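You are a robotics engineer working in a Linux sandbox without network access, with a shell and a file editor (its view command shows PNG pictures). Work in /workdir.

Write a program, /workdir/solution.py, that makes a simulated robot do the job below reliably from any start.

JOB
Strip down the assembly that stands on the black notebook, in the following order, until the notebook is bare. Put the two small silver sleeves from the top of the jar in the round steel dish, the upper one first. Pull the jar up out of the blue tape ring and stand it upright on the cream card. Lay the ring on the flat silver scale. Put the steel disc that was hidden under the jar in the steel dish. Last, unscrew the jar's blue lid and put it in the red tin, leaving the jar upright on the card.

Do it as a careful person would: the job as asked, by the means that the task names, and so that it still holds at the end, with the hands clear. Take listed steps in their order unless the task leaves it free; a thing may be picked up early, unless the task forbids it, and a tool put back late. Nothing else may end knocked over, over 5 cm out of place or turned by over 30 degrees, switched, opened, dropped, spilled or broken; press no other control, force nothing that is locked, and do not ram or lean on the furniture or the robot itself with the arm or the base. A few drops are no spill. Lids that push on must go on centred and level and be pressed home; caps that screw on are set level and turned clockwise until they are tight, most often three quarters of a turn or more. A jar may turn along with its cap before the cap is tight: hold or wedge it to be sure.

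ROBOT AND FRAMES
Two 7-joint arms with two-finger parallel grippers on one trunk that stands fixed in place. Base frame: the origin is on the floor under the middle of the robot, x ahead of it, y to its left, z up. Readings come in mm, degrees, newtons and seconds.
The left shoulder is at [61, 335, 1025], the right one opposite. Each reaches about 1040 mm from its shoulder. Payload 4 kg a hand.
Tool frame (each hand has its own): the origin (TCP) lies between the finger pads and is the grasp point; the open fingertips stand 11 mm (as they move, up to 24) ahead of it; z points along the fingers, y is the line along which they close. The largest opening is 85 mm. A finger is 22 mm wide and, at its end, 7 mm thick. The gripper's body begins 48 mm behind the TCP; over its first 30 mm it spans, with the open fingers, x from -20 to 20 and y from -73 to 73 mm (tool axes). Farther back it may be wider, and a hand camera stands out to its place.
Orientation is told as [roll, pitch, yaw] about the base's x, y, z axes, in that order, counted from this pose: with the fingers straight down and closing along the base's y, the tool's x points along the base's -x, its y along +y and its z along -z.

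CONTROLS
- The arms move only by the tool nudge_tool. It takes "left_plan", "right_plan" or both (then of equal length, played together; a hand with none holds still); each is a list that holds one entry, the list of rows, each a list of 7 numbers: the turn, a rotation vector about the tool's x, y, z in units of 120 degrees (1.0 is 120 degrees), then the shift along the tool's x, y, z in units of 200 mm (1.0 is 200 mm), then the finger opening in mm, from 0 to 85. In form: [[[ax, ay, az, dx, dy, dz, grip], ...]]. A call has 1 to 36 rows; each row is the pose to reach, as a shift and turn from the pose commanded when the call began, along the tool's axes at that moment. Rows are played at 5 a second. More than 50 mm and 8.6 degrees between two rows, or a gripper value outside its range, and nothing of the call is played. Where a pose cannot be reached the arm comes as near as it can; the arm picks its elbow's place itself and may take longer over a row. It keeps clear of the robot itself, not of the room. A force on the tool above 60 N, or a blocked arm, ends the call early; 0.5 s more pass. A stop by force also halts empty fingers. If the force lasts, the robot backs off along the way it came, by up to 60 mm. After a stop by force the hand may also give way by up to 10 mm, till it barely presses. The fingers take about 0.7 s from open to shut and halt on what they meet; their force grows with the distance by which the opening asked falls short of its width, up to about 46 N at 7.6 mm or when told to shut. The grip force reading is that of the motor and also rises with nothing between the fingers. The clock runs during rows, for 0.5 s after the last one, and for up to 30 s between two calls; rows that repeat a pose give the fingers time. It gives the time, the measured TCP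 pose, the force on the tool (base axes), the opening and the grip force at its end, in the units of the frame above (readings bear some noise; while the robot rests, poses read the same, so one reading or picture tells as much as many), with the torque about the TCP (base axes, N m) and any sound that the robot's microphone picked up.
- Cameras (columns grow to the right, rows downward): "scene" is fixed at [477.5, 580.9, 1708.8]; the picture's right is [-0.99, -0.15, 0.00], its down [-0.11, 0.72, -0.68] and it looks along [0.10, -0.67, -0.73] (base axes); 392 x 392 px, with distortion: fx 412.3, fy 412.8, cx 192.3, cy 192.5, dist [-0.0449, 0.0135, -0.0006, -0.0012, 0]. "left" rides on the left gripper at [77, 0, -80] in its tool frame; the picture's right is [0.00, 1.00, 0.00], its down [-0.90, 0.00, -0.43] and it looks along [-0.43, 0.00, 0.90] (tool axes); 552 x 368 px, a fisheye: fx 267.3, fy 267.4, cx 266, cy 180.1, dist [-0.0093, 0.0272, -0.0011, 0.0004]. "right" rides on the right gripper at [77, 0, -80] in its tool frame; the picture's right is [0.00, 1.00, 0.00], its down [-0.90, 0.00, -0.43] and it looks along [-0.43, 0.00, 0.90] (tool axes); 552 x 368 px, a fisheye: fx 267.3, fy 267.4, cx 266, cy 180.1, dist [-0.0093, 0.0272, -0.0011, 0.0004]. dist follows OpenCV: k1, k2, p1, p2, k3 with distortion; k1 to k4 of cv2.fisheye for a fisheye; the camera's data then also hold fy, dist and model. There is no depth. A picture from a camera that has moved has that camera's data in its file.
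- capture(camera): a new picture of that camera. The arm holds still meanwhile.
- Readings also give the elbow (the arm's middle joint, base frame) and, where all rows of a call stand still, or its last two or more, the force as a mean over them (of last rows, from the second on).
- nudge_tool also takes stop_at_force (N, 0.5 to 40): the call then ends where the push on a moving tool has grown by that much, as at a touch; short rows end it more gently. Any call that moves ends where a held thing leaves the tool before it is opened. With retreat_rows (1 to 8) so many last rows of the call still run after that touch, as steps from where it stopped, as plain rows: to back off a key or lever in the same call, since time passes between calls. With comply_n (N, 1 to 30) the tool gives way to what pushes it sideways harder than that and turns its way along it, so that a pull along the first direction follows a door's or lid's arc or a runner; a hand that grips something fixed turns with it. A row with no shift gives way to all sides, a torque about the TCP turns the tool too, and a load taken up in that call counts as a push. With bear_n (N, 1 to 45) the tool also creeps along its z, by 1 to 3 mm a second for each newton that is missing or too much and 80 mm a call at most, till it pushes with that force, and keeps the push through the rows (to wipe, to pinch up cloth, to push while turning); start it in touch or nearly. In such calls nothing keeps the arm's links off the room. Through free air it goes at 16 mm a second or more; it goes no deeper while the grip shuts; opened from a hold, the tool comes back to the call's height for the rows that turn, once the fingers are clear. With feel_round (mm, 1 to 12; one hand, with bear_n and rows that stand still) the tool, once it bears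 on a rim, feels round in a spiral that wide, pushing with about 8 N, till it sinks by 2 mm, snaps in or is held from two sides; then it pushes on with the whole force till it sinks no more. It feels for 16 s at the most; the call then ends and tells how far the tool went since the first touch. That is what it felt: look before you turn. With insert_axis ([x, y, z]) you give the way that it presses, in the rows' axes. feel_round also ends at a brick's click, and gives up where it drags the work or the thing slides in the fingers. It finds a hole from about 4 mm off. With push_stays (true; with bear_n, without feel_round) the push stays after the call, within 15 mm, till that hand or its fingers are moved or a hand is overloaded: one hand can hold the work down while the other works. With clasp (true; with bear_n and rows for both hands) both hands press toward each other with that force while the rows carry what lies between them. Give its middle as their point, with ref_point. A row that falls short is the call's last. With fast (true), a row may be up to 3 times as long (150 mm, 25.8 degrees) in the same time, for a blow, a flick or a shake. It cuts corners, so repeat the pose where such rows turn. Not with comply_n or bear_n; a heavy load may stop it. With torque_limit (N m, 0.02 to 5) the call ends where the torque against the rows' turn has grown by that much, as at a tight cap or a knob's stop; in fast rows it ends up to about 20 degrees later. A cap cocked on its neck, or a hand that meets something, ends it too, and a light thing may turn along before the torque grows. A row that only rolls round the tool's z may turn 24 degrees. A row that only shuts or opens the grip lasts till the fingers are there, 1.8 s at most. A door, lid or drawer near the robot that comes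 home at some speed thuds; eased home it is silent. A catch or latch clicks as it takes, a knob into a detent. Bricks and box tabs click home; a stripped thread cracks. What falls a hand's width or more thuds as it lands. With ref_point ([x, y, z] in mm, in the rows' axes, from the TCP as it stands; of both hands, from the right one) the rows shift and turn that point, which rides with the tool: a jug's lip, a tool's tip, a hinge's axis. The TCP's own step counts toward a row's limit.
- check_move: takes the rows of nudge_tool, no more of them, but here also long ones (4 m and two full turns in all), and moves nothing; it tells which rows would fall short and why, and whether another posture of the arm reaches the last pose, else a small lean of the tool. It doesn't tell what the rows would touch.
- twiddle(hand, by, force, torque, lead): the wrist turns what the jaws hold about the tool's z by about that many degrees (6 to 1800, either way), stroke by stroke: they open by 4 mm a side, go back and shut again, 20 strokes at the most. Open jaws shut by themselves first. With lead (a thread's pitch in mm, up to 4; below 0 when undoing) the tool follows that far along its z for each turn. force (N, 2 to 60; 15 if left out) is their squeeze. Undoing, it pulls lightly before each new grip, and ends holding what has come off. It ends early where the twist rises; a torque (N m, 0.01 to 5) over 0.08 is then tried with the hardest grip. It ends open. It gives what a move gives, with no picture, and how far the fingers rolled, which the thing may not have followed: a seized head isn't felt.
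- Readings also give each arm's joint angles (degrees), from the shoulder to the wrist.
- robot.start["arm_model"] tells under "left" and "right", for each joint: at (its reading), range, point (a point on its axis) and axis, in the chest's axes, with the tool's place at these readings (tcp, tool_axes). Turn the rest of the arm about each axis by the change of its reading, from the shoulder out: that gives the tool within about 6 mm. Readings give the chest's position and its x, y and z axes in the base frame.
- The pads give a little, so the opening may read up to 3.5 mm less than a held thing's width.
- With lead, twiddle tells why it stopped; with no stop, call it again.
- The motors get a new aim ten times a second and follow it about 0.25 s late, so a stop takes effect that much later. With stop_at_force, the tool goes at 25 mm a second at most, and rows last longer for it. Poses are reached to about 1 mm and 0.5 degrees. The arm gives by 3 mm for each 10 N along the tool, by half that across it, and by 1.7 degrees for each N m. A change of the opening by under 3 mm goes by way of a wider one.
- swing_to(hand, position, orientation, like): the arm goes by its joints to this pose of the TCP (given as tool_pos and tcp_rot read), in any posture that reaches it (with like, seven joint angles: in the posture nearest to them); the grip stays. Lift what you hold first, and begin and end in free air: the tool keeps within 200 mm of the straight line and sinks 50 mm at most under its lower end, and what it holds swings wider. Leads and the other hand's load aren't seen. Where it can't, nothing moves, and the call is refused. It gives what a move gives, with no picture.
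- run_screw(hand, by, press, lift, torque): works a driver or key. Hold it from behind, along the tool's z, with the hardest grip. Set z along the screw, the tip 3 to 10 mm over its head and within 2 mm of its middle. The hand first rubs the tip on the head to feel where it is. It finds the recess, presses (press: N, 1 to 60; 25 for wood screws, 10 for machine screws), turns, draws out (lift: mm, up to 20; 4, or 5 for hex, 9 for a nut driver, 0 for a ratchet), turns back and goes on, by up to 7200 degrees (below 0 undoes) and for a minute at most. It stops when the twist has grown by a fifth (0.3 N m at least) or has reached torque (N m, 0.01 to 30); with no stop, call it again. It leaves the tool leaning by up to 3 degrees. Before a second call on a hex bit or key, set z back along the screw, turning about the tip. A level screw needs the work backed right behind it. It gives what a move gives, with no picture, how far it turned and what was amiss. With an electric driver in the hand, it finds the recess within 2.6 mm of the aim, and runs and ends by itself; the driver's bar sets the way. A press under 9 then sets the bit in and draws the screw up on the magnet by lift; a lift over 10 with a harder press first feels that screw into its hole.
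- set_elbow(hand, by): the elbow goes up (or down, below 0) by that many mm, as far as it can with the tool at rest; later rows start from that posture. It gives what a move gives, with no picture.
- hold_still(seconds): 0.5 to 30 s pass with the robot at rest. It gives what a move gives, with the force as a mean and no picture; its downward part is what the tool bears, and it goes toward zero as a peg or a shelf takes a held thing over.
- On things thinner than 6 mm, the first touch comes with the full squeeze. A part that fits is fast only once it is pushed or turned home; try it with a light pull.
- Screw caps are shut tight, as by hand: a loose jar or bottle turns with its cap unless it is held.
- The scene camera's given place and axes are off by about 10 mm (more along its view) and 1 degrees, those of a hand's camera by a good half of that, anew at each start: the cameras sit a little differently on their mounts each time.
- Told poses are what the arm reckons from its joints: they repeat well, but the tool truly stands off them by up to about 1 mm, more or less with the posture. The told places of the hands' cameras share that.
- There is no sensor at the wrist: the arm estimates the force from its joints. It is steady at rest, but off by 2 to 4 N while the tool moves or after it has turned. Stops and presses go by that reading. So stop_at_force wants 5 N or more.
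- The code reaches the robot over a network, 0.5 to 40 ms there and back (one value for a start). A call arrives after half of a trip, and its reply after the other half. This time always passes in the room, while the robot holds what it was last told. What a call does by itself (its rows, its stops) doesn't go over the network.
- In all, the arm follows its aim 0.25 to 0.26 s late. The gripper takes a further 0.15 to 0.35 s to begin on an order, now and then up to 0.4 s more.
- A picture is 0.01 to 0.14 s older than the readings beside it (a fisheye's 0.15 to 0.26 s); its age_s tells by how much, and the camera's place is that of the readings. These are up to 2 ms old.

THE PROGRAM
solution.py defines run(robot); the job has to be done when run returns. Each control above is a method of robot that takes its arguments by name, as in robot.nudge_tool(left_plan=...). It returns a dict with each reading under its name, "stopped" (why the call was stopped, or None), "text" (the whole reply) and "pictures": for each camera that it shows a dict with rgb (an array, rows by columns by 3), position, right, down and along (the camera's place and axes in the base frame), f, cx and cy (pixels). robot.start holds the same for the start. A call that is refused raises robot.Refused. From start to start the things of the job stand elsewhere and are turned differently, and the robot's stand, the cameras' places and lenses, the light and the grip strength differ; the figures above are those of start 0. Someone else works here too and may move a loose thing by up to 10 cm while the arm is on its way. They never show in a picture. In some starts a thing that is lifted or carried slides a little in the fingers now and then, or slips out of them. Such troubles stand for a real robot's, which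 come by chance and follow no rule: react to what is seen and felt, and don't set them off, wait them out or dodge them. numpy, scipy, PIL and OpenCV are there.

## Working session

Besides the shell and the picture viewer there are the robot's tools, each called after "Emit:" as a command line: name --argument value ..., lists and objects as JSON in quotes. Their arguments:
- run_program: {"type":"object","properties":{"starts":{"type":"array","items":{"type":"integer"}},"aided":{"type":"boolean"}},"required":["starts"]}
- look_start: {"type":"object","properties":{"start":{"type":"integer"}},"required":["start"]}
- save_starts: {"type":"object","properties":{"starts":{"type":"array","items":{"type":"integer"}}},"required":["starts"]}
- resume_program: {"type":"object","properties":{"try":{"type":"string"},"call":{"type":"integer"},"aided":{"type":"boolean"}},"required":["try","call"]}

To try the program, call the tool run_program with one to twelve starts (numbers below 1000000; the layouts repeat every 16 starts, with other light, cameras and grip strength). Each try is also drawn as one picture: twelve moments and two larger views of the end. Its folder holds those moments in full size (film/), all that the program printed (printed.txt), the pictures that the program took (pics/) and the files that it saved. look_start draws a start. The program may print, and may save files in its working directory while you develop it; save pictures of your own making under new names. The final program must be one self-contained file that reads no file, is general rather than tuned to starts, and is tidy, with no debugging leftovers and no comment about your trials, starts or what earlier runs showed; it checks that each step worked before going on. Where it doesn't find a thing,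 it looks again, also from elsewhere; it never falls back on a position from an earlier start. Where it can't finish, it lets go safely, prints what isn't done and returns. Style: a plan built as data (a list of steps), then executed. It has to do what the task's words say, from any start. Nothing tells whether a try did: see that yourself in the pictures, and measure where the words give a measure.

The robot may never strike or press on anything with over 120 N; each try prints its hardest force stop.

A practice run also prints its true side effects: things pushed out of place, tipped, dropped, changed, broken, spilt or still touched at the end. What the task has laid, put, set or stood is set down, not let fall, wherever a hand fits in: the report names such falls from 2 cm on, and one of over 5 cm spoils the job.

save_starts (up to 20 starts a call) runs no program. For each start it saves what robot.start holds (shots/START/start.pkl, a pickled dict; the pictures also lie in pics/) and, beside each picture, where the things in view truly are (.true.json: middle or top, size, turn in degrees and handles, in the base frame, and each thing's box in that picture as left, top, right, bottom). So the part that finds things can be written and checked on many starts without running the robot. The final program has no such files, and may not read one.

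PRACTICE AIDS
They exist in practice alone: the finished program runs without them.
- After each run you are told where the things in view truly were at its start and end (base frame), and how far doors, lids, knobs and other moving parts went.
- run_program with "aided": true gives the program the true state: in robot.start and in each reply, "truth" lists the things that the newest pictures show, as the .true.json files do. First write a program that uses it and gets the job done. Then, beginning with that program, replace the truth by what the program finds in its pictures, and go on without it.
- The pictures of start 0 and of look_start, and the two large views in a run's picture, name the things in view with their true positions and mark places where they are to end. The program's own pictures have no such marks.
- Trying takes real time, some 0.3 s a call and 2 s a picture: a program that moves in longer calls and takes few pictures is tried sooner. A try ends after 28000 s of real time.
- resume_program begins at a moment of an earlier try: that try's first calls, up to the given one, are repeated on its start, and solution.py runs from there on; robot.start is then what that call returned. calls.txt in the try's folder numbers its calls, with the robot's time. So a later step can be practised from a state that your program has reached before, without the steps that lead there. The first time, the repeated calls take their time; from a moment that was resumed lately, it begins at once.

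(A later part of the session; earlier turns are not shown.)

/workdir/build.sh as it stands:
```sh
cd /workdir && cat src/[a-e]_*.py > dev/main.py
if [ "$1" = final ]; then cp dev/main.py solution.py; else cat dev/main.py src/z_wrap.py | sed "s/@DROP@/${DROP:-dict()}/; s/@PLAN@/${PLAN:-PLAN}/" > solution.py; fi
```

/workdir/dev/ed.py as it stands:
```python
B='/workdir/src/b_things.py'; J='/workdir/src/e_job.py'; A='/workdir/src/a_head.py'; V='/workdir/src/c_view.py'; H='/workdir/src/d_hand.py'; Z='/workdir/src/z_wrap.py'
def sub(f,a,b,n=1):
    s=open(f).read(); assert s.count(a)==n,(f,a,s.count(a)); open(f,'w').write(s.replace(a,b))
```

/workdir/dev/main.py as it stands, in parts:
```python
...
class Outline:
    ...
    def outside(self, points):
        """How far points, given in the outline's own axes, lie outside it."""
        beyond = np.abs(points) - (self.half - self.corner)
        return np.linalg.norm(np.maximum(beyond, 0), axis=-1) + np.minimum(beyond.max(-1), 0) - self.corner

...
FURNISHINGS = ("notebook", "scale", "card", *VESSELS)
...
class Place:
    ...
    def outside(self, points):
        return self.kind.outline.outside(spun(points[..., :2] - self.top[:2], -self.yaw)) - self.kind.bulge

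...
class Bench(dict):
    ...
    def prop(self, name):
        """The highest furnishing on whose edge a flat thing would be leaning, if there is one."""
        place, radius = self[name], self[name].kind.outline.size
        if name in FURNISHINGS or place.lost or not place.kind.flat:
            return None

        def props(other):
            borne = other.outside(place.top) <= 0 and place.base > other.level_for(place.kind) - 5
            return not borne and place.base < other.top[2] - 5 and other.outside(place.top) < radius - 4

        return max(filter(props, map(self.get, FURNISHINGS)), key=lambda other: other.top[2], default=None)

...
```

```bash
cd /workdir && sed -n '331,$p' src/e_job.py; cat src/z_wrap.py
```

```text
        """The point on the goal's surface where a thing is to stand."""
        place, away = self.bench[goal], self.crowding(name, goal)
        point = at(place.top, place.surface)
        if goal == "scale":
            return point + way((place.yaw + 90) % 180 - 90) * PAN_SHIFT
        return point + way(away) * DISC_SHIFT if name == "disc" and away is not None else point

    def landing(self, hand, name, kind, goal, tilt):
        """The pose that sets a thing down on its goal, with its cost."""
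        top, away = self.spot(name, goal) + UP * kind.height, self.crowding(name, goal)
        radial = hand.radial(top)
        heading, firmness = (radial, 0.5) if away is None else (radial + (away - radial + 90) % 180 - 90, 3.0)
        return self.posture(hand, kind, top, heading, tilt, firmness, name, goal, *self.bench.contents(goal))

    def grasp_for(self, hand, name, place, goal, heading=None):
        """The grasp of least tilt with which the hand can both take a thing and set it down."""
        kind, radial = place.kind, hand.radial(place.top)
        if heading is not None:
            headings, firmness = [heading], 100.0
        elif kind.outline.round:
            headings, firmness = [radial], 0.5
        else:
            headings, firmness = radial + (place.yaw - radial) % 90 - np.array([0, 90, -90, 180]), 1.5
        options, stack = [], self.bench.stack(name)
        for tilt in np.arange(kind.grip.tilt, 46, 2.5):
            landing = self.landing(hand, name, kind, goal, tilt)[0]
            for heading in headings:
                cost, pose = self.posture(hand, kind, place.top, heading, tilt, firmness, *stack)
                options.append((tilt + cost + landing + abs(heading - radial) / 5, pose))
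        cost, pose = cheapest(options)
        if cost == np.inf:
            raise Trouble(f"the {name} or the {goal} is out of reach")
        return pose

    def way_out(self, name, goal):
        """The shift that takes a fallen thing away from what stands close round it, or to its spot in the goal."""
        place = self.bench[name]
        walls = [other for other in self.bench.others(name) if other.top[2] > place.base + 3]

        def room(shift):
            return sum(min(wall.outside(place.top + shift * part) for wall in walls) for part in (0.3, 1.0))

        if self.bench[goal].outside(place.top) < 0:
            return at(self.spot(name, goal) - place.top, 0)
        if not walls or room(np.zeros(3)) < 0:
            raise Trouble(f"the fingers cannot get at the {name}")
        return max((way(heading) * 30 for heading in range(0, 360, 10)), key=room)

    def take(self, hand, name, goal):
        self.recheck_vessels(hand.view, name)
        if self.bench.prop(name):
            raise Trouble(f"the {name} leans on something")
        place = self.bench[name]
        grip, pose = place.kind.grip, self.grasp_for(hand, name, place, goal)
        if self.cramped(pose, grip.wide, *self.bench.stack(name)):
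            self.drag(hand, name, self.way_out(name, goal))
            raise Trouble(f"the fingers have no room round the {name}")
        self.travel(hand, pose.moved(up=grip.depth + CLEARANCE), grip.wide)
        if hand.feel(pose) > min(0.6 * grip.depth, 12):
            raise Trouble(f"the fingers met something above the {name}")
        if hand.fingers(0) < 5 and self.bench.stack(name) == [name]:
            self.bench[name] = replace(place, lost=True)
        hand.confirm(grip.width)
        hand.hold(name, self.bench.pop(name))
        hand.move(hand.pose.moved(up=16), step=6)
        self.sidestep(hand)

    def sidestep(self, hand):
        """Draw the load away from the jar if it is close beside it, so that it need not be carried over it."""
        jar, body = self.bench.get("jar"), hand.pose.carry(hand.load.body)
        if jar and body[:, 2].min() < jar.top[2] - 40 and (room := jar.outside(body).min()) < CLEARANCE + 4:
            shift = way(bearing(body.mean(0) - jar.top)) * (CLEARANCE + 8 - room)
            above = hand.pose.moved(up=self.bench.lift_needed(body + shift, 8, "jar"))
            hand.move(above, above + shift, step=8)

    @staticmethod
    def lower(hand, pose):
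        """Lower the load until it rests, and tell how far above the expected pose that was."""
        hand.feel(pose.moved(up=8), step=6, force=7)
        early = np.inf
        for _ in range(3):
            hand.feel(pose.moved(up=-20), step=1.5, force=5)
            early, before = hand.pose.p[2] - pose.p[2], early
            # A touch that comes early counts only if it comes again at the same height.
            if early < 2 or early > before - 2:
                break
        return early

    def release(self, hand, top):
        """Let the load go where it rests with this top, and draw the fingers up clear of it."""
        name, kind = hand.load.name, hand.load.source.kind
        hand.load, self.bench[name] = None, Place(kind, top)
        hand.fingers(kind.grip.loose)
        if (sunk := top[2] + 3 - hand.pose.lowest_tip(kind.grip.loose)) > 0:
            hand.move(hand.pose.moved(up=sunk), step=7)
        else:
            # Narrowing the fingers frees them from a vessel's rim and shows that the load has left them.
            hand.opening = kind.grip.width - 10
            hand.move(*[hand.pose.moved(up=4)] * 5)
            if hand.width > kind.grip.width - 5:
                hand.fingers(kind.grip.wide)
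        hand.move(hand.pose.moved(up=25), step=12)

    def put(self, hand, name, goal):
        kind, tilt = hand.load.source.kind, hand.pose.tilt

        def landing():
            cost, pose = self.landing(hand, name, kind, goal, tilt)
            if cost == np.inf:
                raise Trouble(f"the {goal} is out of reach")
            return pose

        def stand():
            """From where the goal shows past the load, with the load kept well over the bench."""
            top, heading, options = self.spot(name, goal) + UP * kind.height, landing().heading, []
            for turn in sorted(range(-120, 121, 15), key=abs):
                pose = kind.grasp(top, heading + turn, max(tilt, 15)).moved(*kind.grip.peek)
                options.append((abs(turn) + self.peril(hand, [pose]), pose))
            return cheapest(options)[1]

        self.locate(hand, goal, stand)
        place, planned = self.bench[goal], landing()
        hover = place.top[2] - kind.grip.dip - planned.lowest_tip(kind.grip.width)
        for done, (ahead, aside) in enumerate(NUDGES, 1):
            shift = way(planned.heading) * ahead + way(planned.heading + 90) * aside
            pose = planned + shift
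            self.travel(hand, pose.moved(up=place.kind.hollow + CLEARANCE))
            early = hand.feel(pose.moved(up=hover), step=3, force=6) if hover > 0 else self.lower(hand, pose)
            top = self.spot(name, goal) + shift + UP * kind.height
            if early < min(kind.grip.depth, 18):
                return self.release(hand, top)
            if done == len(NUDGES) and early < place.kind.hollow - 5 and self.bench.contents(goal):
                return self.release(hand, top + UP * early)     # with no room on the floor, it lies on the others
        raise Trouble(f"something is in the way of the {name}")

    def transfer(self, name, goal):
        """Bring a thing to its goal, unless it is there."""
        hand = self.hand_for(goal)
        if not hand.load and not self.arrived(name, goal):
            self.locate(hand, name)
            if not self.arrived(name, goal):
                self.take(hand, name, goal)
        if hand.load:
            self.put(hand, name, goal)
        self.check(hand, name, goal)

    # Making room in the dish

    def shove(self, hand, name, goal, heading):
        """The poses between which the shut fingers draw a sleeve to the wall against a heading, with their cost."""
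        sleeve = self.bench[name].top
        nook = at(self.bench[goal].top, sleeve[2]) - way(heading) * NOOK
        heading, options = hand.facing(bearing(sleeve - nook), sleeve), []
        radius = self.bench[name].kind.outline.half.min()
        behind, pressed = sleeve + way(heading) * (radius + 3), nook + way(heading) * 9.3
        for tilt in np.arange(10, 46, 2.5):
            down = way(heading) * np.tan(np.radians(tilt)) - UP
            start, end = (aimed(HEEL, point, heading, tilt) for point in (behind + 7.5 * down, pressed + 4.5 * down))
            strain = self.strain(hand, [start.moved(up=35), start, end], 0, goal, *self.bench.contents(goal))
            options.append((tilt + 2 * strain, (start, end, nook)))
        return cheapest(options)

    def nook_heading(self, hand, name, goal):
        """From where a sleeve is drawn to the wall: both sleeves are to stand side by side on the near side."""
        def cost(heading):
            return self.shove(hand, name, goal, heading)[0]

        def beside(heading):
            return cheapest((cost(heading + turn), heading + turn) for turn in (-NOOK_ANGLE, NOOK_ANGLE))

        middle, sleeve, taken = self.bench[goal].top, self.bench[name].top, self.crowding(name, goal)
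        if gap(sleeve, middle) > 14:
            return bearing(middle - sleeve)
        if taken is not None:
            return beside(taken)[1]
        headings = hand.radial(middle) + np.array([27, -27, 18, -18, 36, -36, 9, -9, 45, -45])
        return min(headings, key=lambda heading: 1.1 * cost(heading) + beside(heading)[0])

    def stow(self, name, goal):
        """Slide a sleeve to the dish's wall, so that the disc has room to lie flat."""
        hand = self.hand_for(goal)
        for _ in range(3):
            if not self.arrived(name, goal):
                self.transfer(name, goal)
            cost, (start, end, nook) = self.shove(hand, name, goal, self.nook_heading(hand, name, goal))
            if gap(self.bench[name].top, self.bench[goal].top) > NOOK - 2.5 or cost == np.inf:
                return
            hand.opening = 0
            self.travel(hand, start.moved(up=35))
            if hand.feel(start, force=6) < 3:
                hand.feel(end, step=3, force=12)
                self.bench[name] = replace(self.bench[name], top=nook)
            hand.move(hand.pose.moved(back=-5), hand.pose.moved(up=32, back=-5), step=12)
            self.check(hand, name, goal)

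    # Unscrewing

    def plan_strokes(self, holder, turner, jar):
        """The holder's pose round the jar, and the tilt and the headings between which the turner works."""
        options = []
        for turn in range(10, 71, 5):
            heading = holder.radial(jar.top) - holder.sign * turn
            clasp = aimed([0, 0, tip_lead(64)], at(jar.top, jar.base + 44) + way(heading) * 8, heading, 72)
            strain = self.strain(holder, [clasp, clasp + clasp.axes[:, 2] * -75], OPEN, "jar")
            for tilt in range(12, 37, 6):
                headings = [h for h in heading + holder.sign * 180 + np.arange(-45, 46, 5)
                            if turner.reaches(aimed([0, 0, tip_lead(54)], jar.top + UP * 20, h, tilt))]
                if len(headings) > 2 and abs(heading) <= 90:
                    cost = strain + abs(turn - 40) / 3 + tilt + 3600 / (headings[-1] - headings[0])
                    options.append((cost, (clasp, tilt, headings[0], headings[-1])))
        cost, plan = cheapest(options + [(np.inf, None)])
        if cost == np.inf:
            raise Trouble("both hands cannot reach the jar")
        return plan

    def unscrew(self, name, goal):
        """Take the lid off the jar, which the other hand holds still, and keep it in the hand."""
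        if self.bench[name].kind is OPEN_JAR:
            return
        turner = self.hand_for(goal)
        holder = next(hand for hand in self.hands if hand is not turner)
        self.locate(turner, name)
        jar = self.bench[name]
        clasp, tilt, first, last = self.plan_strokes(holder, turner, jar)
        behind = clasp.axes[:, 2] * -75

        def watch():
            return self.vantage(turner, self.bench[name].top, 200, first)

        self.travel(turner, watch())
        self.travel(holder, clasp + behind, OPEN)
        try:
            self.locate(turner, name, watch)
            if gap(self.bench[name].top, jar.top) > 6 or holder.feel(clasp, step=6) > 3:
                raise Trouble("the jar is no longer where it was")
            holder.squeeze(jar.kind.grip.width)
            self.locate(turner, name, watch)
            self.twist_off(turner, name, goal, tilt, first, last)
            holder.feel(holder.pose.moved(up=-5), step=1, force=5)
        except Trouble:
            if not turner.load:
                self.withdraw(turner)
            raise
        finally:
            holder.fingers(OPEN)
            holder.move(clasp + behind, step=12)
            self.park(holder)

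    def twist_off(self, hand, name, goal, tilt, first, last):
        jar, kind = self.bench[name], KINDS["lid"]

        def stroke(heading, turned):
            """The grip on the lid, which rises on its thread by 3 mm a turn."""
            return aimed([0, 0, tip_lead(kind.grip.width)], jar.top + UP * (min(turned, 480) / 120 - 10), heading, tilt)

        turned = 0.0
        self.travel(hand, stroke(first, 0).moved(up=28), kind.grip.wide)
        for target in (350, 530, 710, 890):
            if hand.feel(stroke(first, turned)) > 3:
                raise Trouble("the fingers met something above the lid")
            while turned < target:
                hand.squeeze(kind.grip.width)
                hand.move(*(stroke(h, turned + h - first) for h in np.linspace(first, last, 14)[1:]))
                turned += last - first
                hand.fingers(kind.grip.wide)
                hand.move(*(stroke(h, turned) for h in np.linspace(last, first, 14)[1:]))
            lid = Place(kind, jar.top + UP * 4)
            hand.move(self.grasp_for(hand, name, lid, goal, first), step=10)
            hand.squeeze(kind.grip.width)
            if hand.feel(hand.pose.moved(up=14), step=2, force=6) < 1:
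                self.bench[name] = Place(OPEN_JAR, at(jar.top, jar.base + OPEN_JAR.height))
                hand.hold("lid", replace(lid, top=lid.top + UP * 14))
                return hand.move(hand.pose.moved(up=15, back=15), step=8)
            hand.fingers(kind.grip.wide)
        raise Trouble("the lid does not come off")

    # Running the plan

    def withdraw(self, hand):
        """Get a hand empty and clear: what it still holds goes back where it came from."""
        load = hand.load
        if load and hand.holds():
            self.travel(hand, load.grasp.moved(up=CLEARANCE))
            self.lower(hand, load.grasp)
            self.release(hand, load.source.top)
        elif load:
            middle, kind = hand.pose.carry(load.body).mean(0), load.source.kind
            top = at(middle, self.bench.ground(kind, middle) + kind.height)
            hand.load, self.bench[load.name] = None, Place(kind, top, lost=True)
        elif hand.opening == 0 and hand.width > 5:
            hand.fingers(min(hand.width + 8, OPEN))
        if hand.pose.p[2] < 1080:
            hand.go(hand.within_reach(hand.pose.moved(up=60)), step=12)

    def recover(self):
        for hand in self.hands:
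            for _ in range(2):
                try:
                    self.withdraw(hand)
                    break
                except Exception as trouble:
                    print(f"Could not clear the {hand.side} hand: {trouble}")

    def rest(self):
        for hand in self.hands:
            self.park(hand)

    def carry_out(self, step):
        """Do a step and tell whether it worked. Whatever goes wrong, the hands are cleared before the next try."""
        for _ in range(TRIES):
            try:
                step.action(self, *step.things)
                return True
            except Exception as trouble:
                print(f"While trying to {step.aim}: {trouble}")
                self.recover()
        return False


@dataclass(frozen=True)
class Step:
    aim: str
    action: Callable
    things: tuple = ()


PLAN = [
    Step("bring the hands over the bench", Job.unfold),
    Step("find the assembly", Job.calibrate),
    Step("find where its parts are to go", Job.find_goals),
    Step("put the upper sleeve in the dish", Job.transfer, ("upper sleeve", "dish")),
    Step("slide the upper sleeve aside", Job.stow, ("upper sleeve", "dish")),
    Step("put the lower sleeve in the dish", Job.transfer, ("lower sleeve", "dish")),
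    Step("slide the lower sleeve aside", Job.stow, ("lower sleeve", "dish")),
    Step("stand the jar on the card", Job.transfer, ("jar", "card")),
    Step("lay the ring on the scale", Job.transfer, ("ring", "scale")),
    Step("put the disc in the dish", Job.transfer, ("disc", "dish")),
    Step("unscrew the lid", Job.unscrew, ("jar", "tin")),
    Step("put the lid in the tin", Job.transfer, ("lid", "tin")),
    Step("leave the jar upright on the card", Job.transfer, ("jar", "card")),
    Step("draw the hands back", Job.rest),
]


def run(robot):
    job = Job(robot)
    for done, step in enumerate(PLAN):
        if not job.carry_out(step):
            job.carry_out(PLAN[-1])
            print("Not done: " + "; ".join(step.aim for step in PLAN[done:-1] or PLAN[-1:]))
            return
    print("The job is done.")


# ======== DEV WRAPPER
import pickle, time, traceback
_run = run
JOB = []; TR = open('trace.txt', 'w'); LOG = []; TRUTH = {}; NOW = [0.0]; STEP = ['']
TN = {'jar': 'sample jar', 'dish': 'steel dish', 'tin': 'reject tin', 'card': 'route card', 'ring': 'masking tape', 'disc': 'steel disc',
      'lid': 'jar lid', 'scale': 'parts scale', 'notebook': 'notebook', 'upper sleeve': 'aluminium spacer', 'lower sleeve': 'aluminium spacer'}
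def T(*a):
    print(f'{NOW[0]:6.1f}', *a, file=TR); TR.flush()
class Spy:
    def __init__(s, r): s.r = r; s.start = r.start; s.Refused = r.Refused; s.n = 0; s.last = r.start
    def __getattr__(s, k):
        def f(**kw):
            L = getattr(s.r, k)(**kw); s.n += 1; NOW[0] = L.get('time_s', NOW[0]); s.last = L
            ex = [l for l in L['text'].split('\n') if l.strip() and not l.startswith(('left_', 'right_', 'chest', 'time_s')) and 'allow a turn' not in l and 'as much as was asked' not in l]
            if k == 'nudge_tool' and ex or k != 'nudge_tool' and L.get('stopped'): T('TEXT', s.n, k, ex, L['stopped'])
            if k == 'swing_to': T('SWING', kw['hand'], L[kw['hand'] + '_tool_pos'], L[kw['hand'] + '_joint angles'])
            if k == 'capture':
                for t in L.get('truth', []):
                    if 'centre' in t and t['name'] in ('steel dish', 'reject tin', 'route card', 'parts scale', 'notebook'):
                        c = np.array(t['centre'], float)
                        if t['name'] in TRUTH and np.linalg.norm(TRUTH[t['name']] - c) > 4: T('MOVED', t['name'], TRUTH[t['name']], c)
                        TRUTH[t['name']] = c
            return L
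        return f
_play = Hand.play
def play(h, poses, **o):
    ok = None
    try:
        ok = _play(h, poses, **o); return ok
    finally:
        L, s, p = h.reply, h.side, poses[-1]
        T(f"#{h.robot.n} {s[0]} n{len(poses)} {np.round(p.p,1)} h{p.heading:.0f} t{p.tilt:.0f} o{h.opening:.0f} -> {L[s+'_tool_pos']} F{L[s+'_wrist_force']} w{L[s+'_grip_width']} q{np.round(L[s+'_joint angles']).astype(int).tolist()}", '' if ok else ('touch' if L['stopped'] and 'stop_at_force' in o else 'SHORT') + ' ' + str(L['stopped'])[:90])
Hand.play = play
_look = Hand.look
def look(h):
    v = _look(h); p, axes = h.measured(); v.idx = len(LOG)
    LOG.append(dict(tag=STEP[0], side=h.side, pic=v.lens, truth=h.robot.last.get('truth', []), tcp=p, axes=axes, width=h.width, mount=h.mount,
                    hidden=[p + part @ axes.T for part in h.parts(h.width)], load=h.load and h.load.name, call=h.robot.n, sights=[]))
    return v
Hand.look = look
def err(name, place, truth):
    n = 'jar lid' if name == 'jar' and place.kind is KINDS['jar'] else TN[name]
    c = [np.array([*t['centre'][:2], t['foot_top_z'][1]]) for t in truth if t['name'] == n]
    return min((place.top - q for q in c), key=np.linalg.norm).round(1) if c else None
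_sight = Job.sight
def sight(j, view, name):
    f = _sight(j, view, name); b = j.bench[name]; e = LOG[view.idx]
    e['sights'].append((name, b.top, f and (f.top, f.yaw, f.quality)))
    T('SIGHT', view.idx, name, 'NONE' if f is None else f'{f.top.round(1)} q{f.quality:.2f} moved{gap(f.top,b.top):.1f} err{err(name,f,e["truth"])}', 'LYING' if f and f.kind is LYING_SLEEVE else '')
    return f
Job.sight = sight
_seek = Job.seek
def seek(j, hand, name, y):
    t = time.process_time(); k = len(LOG); f = _seek(j, hand, name, y); e = LOG[k]; e['seek'] = (name, hand.lookouts[y].idx, {n: (p.top, p.yaw, p.lost) for n, p in j.bench.items()})
    T('SEEK', k, name, f'{time.process_time()-t:.1f}s', [(p.top.round().astype(int).tolist(), round(float(p.quality), 2), p.kind is LYING_SLEEVE) for p in f[:3]], 'true', [(t['centre'], t['tilt']) for t in e['truth'] if t['name'] == TN[name]]); return f
Job.seek = seek
_unprop = Job.unprop
def unprop(j, hand, name):
    if j.bench.prop(name) and not hand.load: T('UNPROP', name, j.bench[name].top.round())
    _unprop(j, hand, name)
Job.unprop = unprop
_fit = fit_mount
def fit_mount(views, tracks):
    m, miss = _fit(views, tracks); T('MOUNT', m.round(2), round(miss, 2), [len(t) for t in tracks]); return m, miss
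_lower = Job.lower
def lower(hand, pose):
    e = _lower(hand, pose); T('LOWER', round(e, 1)); return e
Job.lower = staticmethod(lower)
_carry = Job.carry_out
def carry_out(j, step):
    JOB[:] = [j]; STEP[0] = step.aim; T('STEP', step.aim); ok = _carry(j, step)
    if step.action is Job.find_goals and ok: T('SURVEY', {n: (p.top[:2].round().tolist(), round(float(p.quality), 2)) for n, p in j.bench.items() if n not in STACK})
    return ok
Job.carry_out = carry_out
_rec = Job.recover
def recover(j):
    import sys; T('TROUBLE', repr(sys.exc_info()[1])); _rec(j)
Job.recover = recover
DROP = @DROP@
_take = Job.take
def take(j, hand, name, goal):
    if DROP.get('drag') and name not in DRAGGED and j.bench[name].base < 914 and name != 'ring':
        DRAGGED.append(name); p = j.bench[name]; T('DRAG', name, p.top.round())
        j.drag(hand, name, j.way_out(name, goal)); T('DRAGGED to', j.bench[name].top.round()); raise Trouble('dragged')
    _take(j, hand, name, goal)
Job.take = take; DRAGGED = []
_move = Hand.move
def move(h, *stops, **o):
    left = DROP.get(h.load.name, 0) if h.load else 0
    rim = DROP.get('rim') and h.load and h.load.name in ('disc', 'lid')
    if rim:
        R = h.load.source.kind.outline.size
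        rim = [i for i, q in enumerate(stops) if -0.9 * R < min(JOB[0].bench[n].outside(q.carry(h.load.body).mean(0)) for n in VESSELS) < 0.8 * R]
        left = left if rim else 0
    if left and len(stops) > (3 if rim else 5) and h.opening == 0:
        DROP[h.load.name] -= 1
        poses = [h.pose]
        for stop in stops: poses += poses[-1].line_to(stop, o.get('step', 35), 7.5)
        k = RNG.integers(2, len(poses))
        if h.load.name in ('ring', 'disc', 'lid'):
            R = h.load.source.kind.outline.size; b = JOB[0].bench
            ks = [i for i in range(2, len(poses)) if any(-0.3 * R < b[n].outside(poses[i].carry(h.load.body).mean(0)) < 0.7 * R for n in ('notebook', 'scale', 'tin', 'dish'))]
            ks = [i for i in ks if min(b[n].outside(poses[i].carry(h.load.body).mean(0)) for n in VESSELS) < 0.7 * R] or ks
            k = RNG.choice(ks) if ks and RNG.random() < (1 if rim else 0.6) else k
            poses = poses[:k + 1] + [poses[k]] * 6; k += 2
        poses = poses[1:k + 6]; origin, frame = h.aim; w = min(h.width + 5, 85)
        T('DROP', h.load.name, k, poses[min(k, len(poses)) - 1].p.round())
        rows = [[*(Rotation.from_matrix(frame.T @ p.axes).as_rotvec(degrees=True) / 120).tolist(), *(frame.T @ (p.p - origin) / 200).tolist(), float(w if i >= k - 1 else 0)] for i, p in enumerate(poses)]
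        h.reply = h.robot.nudge_tool(**{f'{h.side}_plan': [rows[:36]]}); h.aim = h.measured(); h.pose = Pose(h.aim[0], poses[-1].heading, poses[-1].tilt)
        h.play([h.pose] * 3)
    _move(h, *stops, **o)
Hand.move = move
def run(robot):
    global RNG
    RNG = np.random.default_rng(int(robot.start['pictures']['left']['rgb'].sum()))
    PLAN[:] = @PLAN@
    try: _run(Spy(robot))
    except Exception: T('CRASH', traceback.format_exc()); print(traceback.format_exc()[-600:])
    finally: pickle.dump(LOG, open('log.pkl', 'wb'))
```

```bash
cd /workdir && cp -r src dev/src_029 && python3 - <<'E'
import sys; sys.path.insert(0,'dev')
from ed import *
sub(B,'''"""The highest furnishing on whose edge a flat thing would be leaning, if there is one."""''','''"""The furnishing on whose edge a flat thing would be leaning, if there is one."""''')
sub(B,'''        return max(filter(props, map(self.get, FURNISHINGS)), key=lambda other: other.top[2], default=None)''','''        return min(filter(props, map(self.get, FURNISHINGS)), key=lambda other: other.outside(place.top), default=None)''')
E
awk 'length>120 {print FILENAME": "FNR}' src/[a-e]_*.py; sh build.sh; python3 -m pyflakes dev/main.py 2>&1 | head; grep -n "^DROP" solution.py
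```

```text
python3.13: No module named pyflakes
1525:DROP = dict()
```

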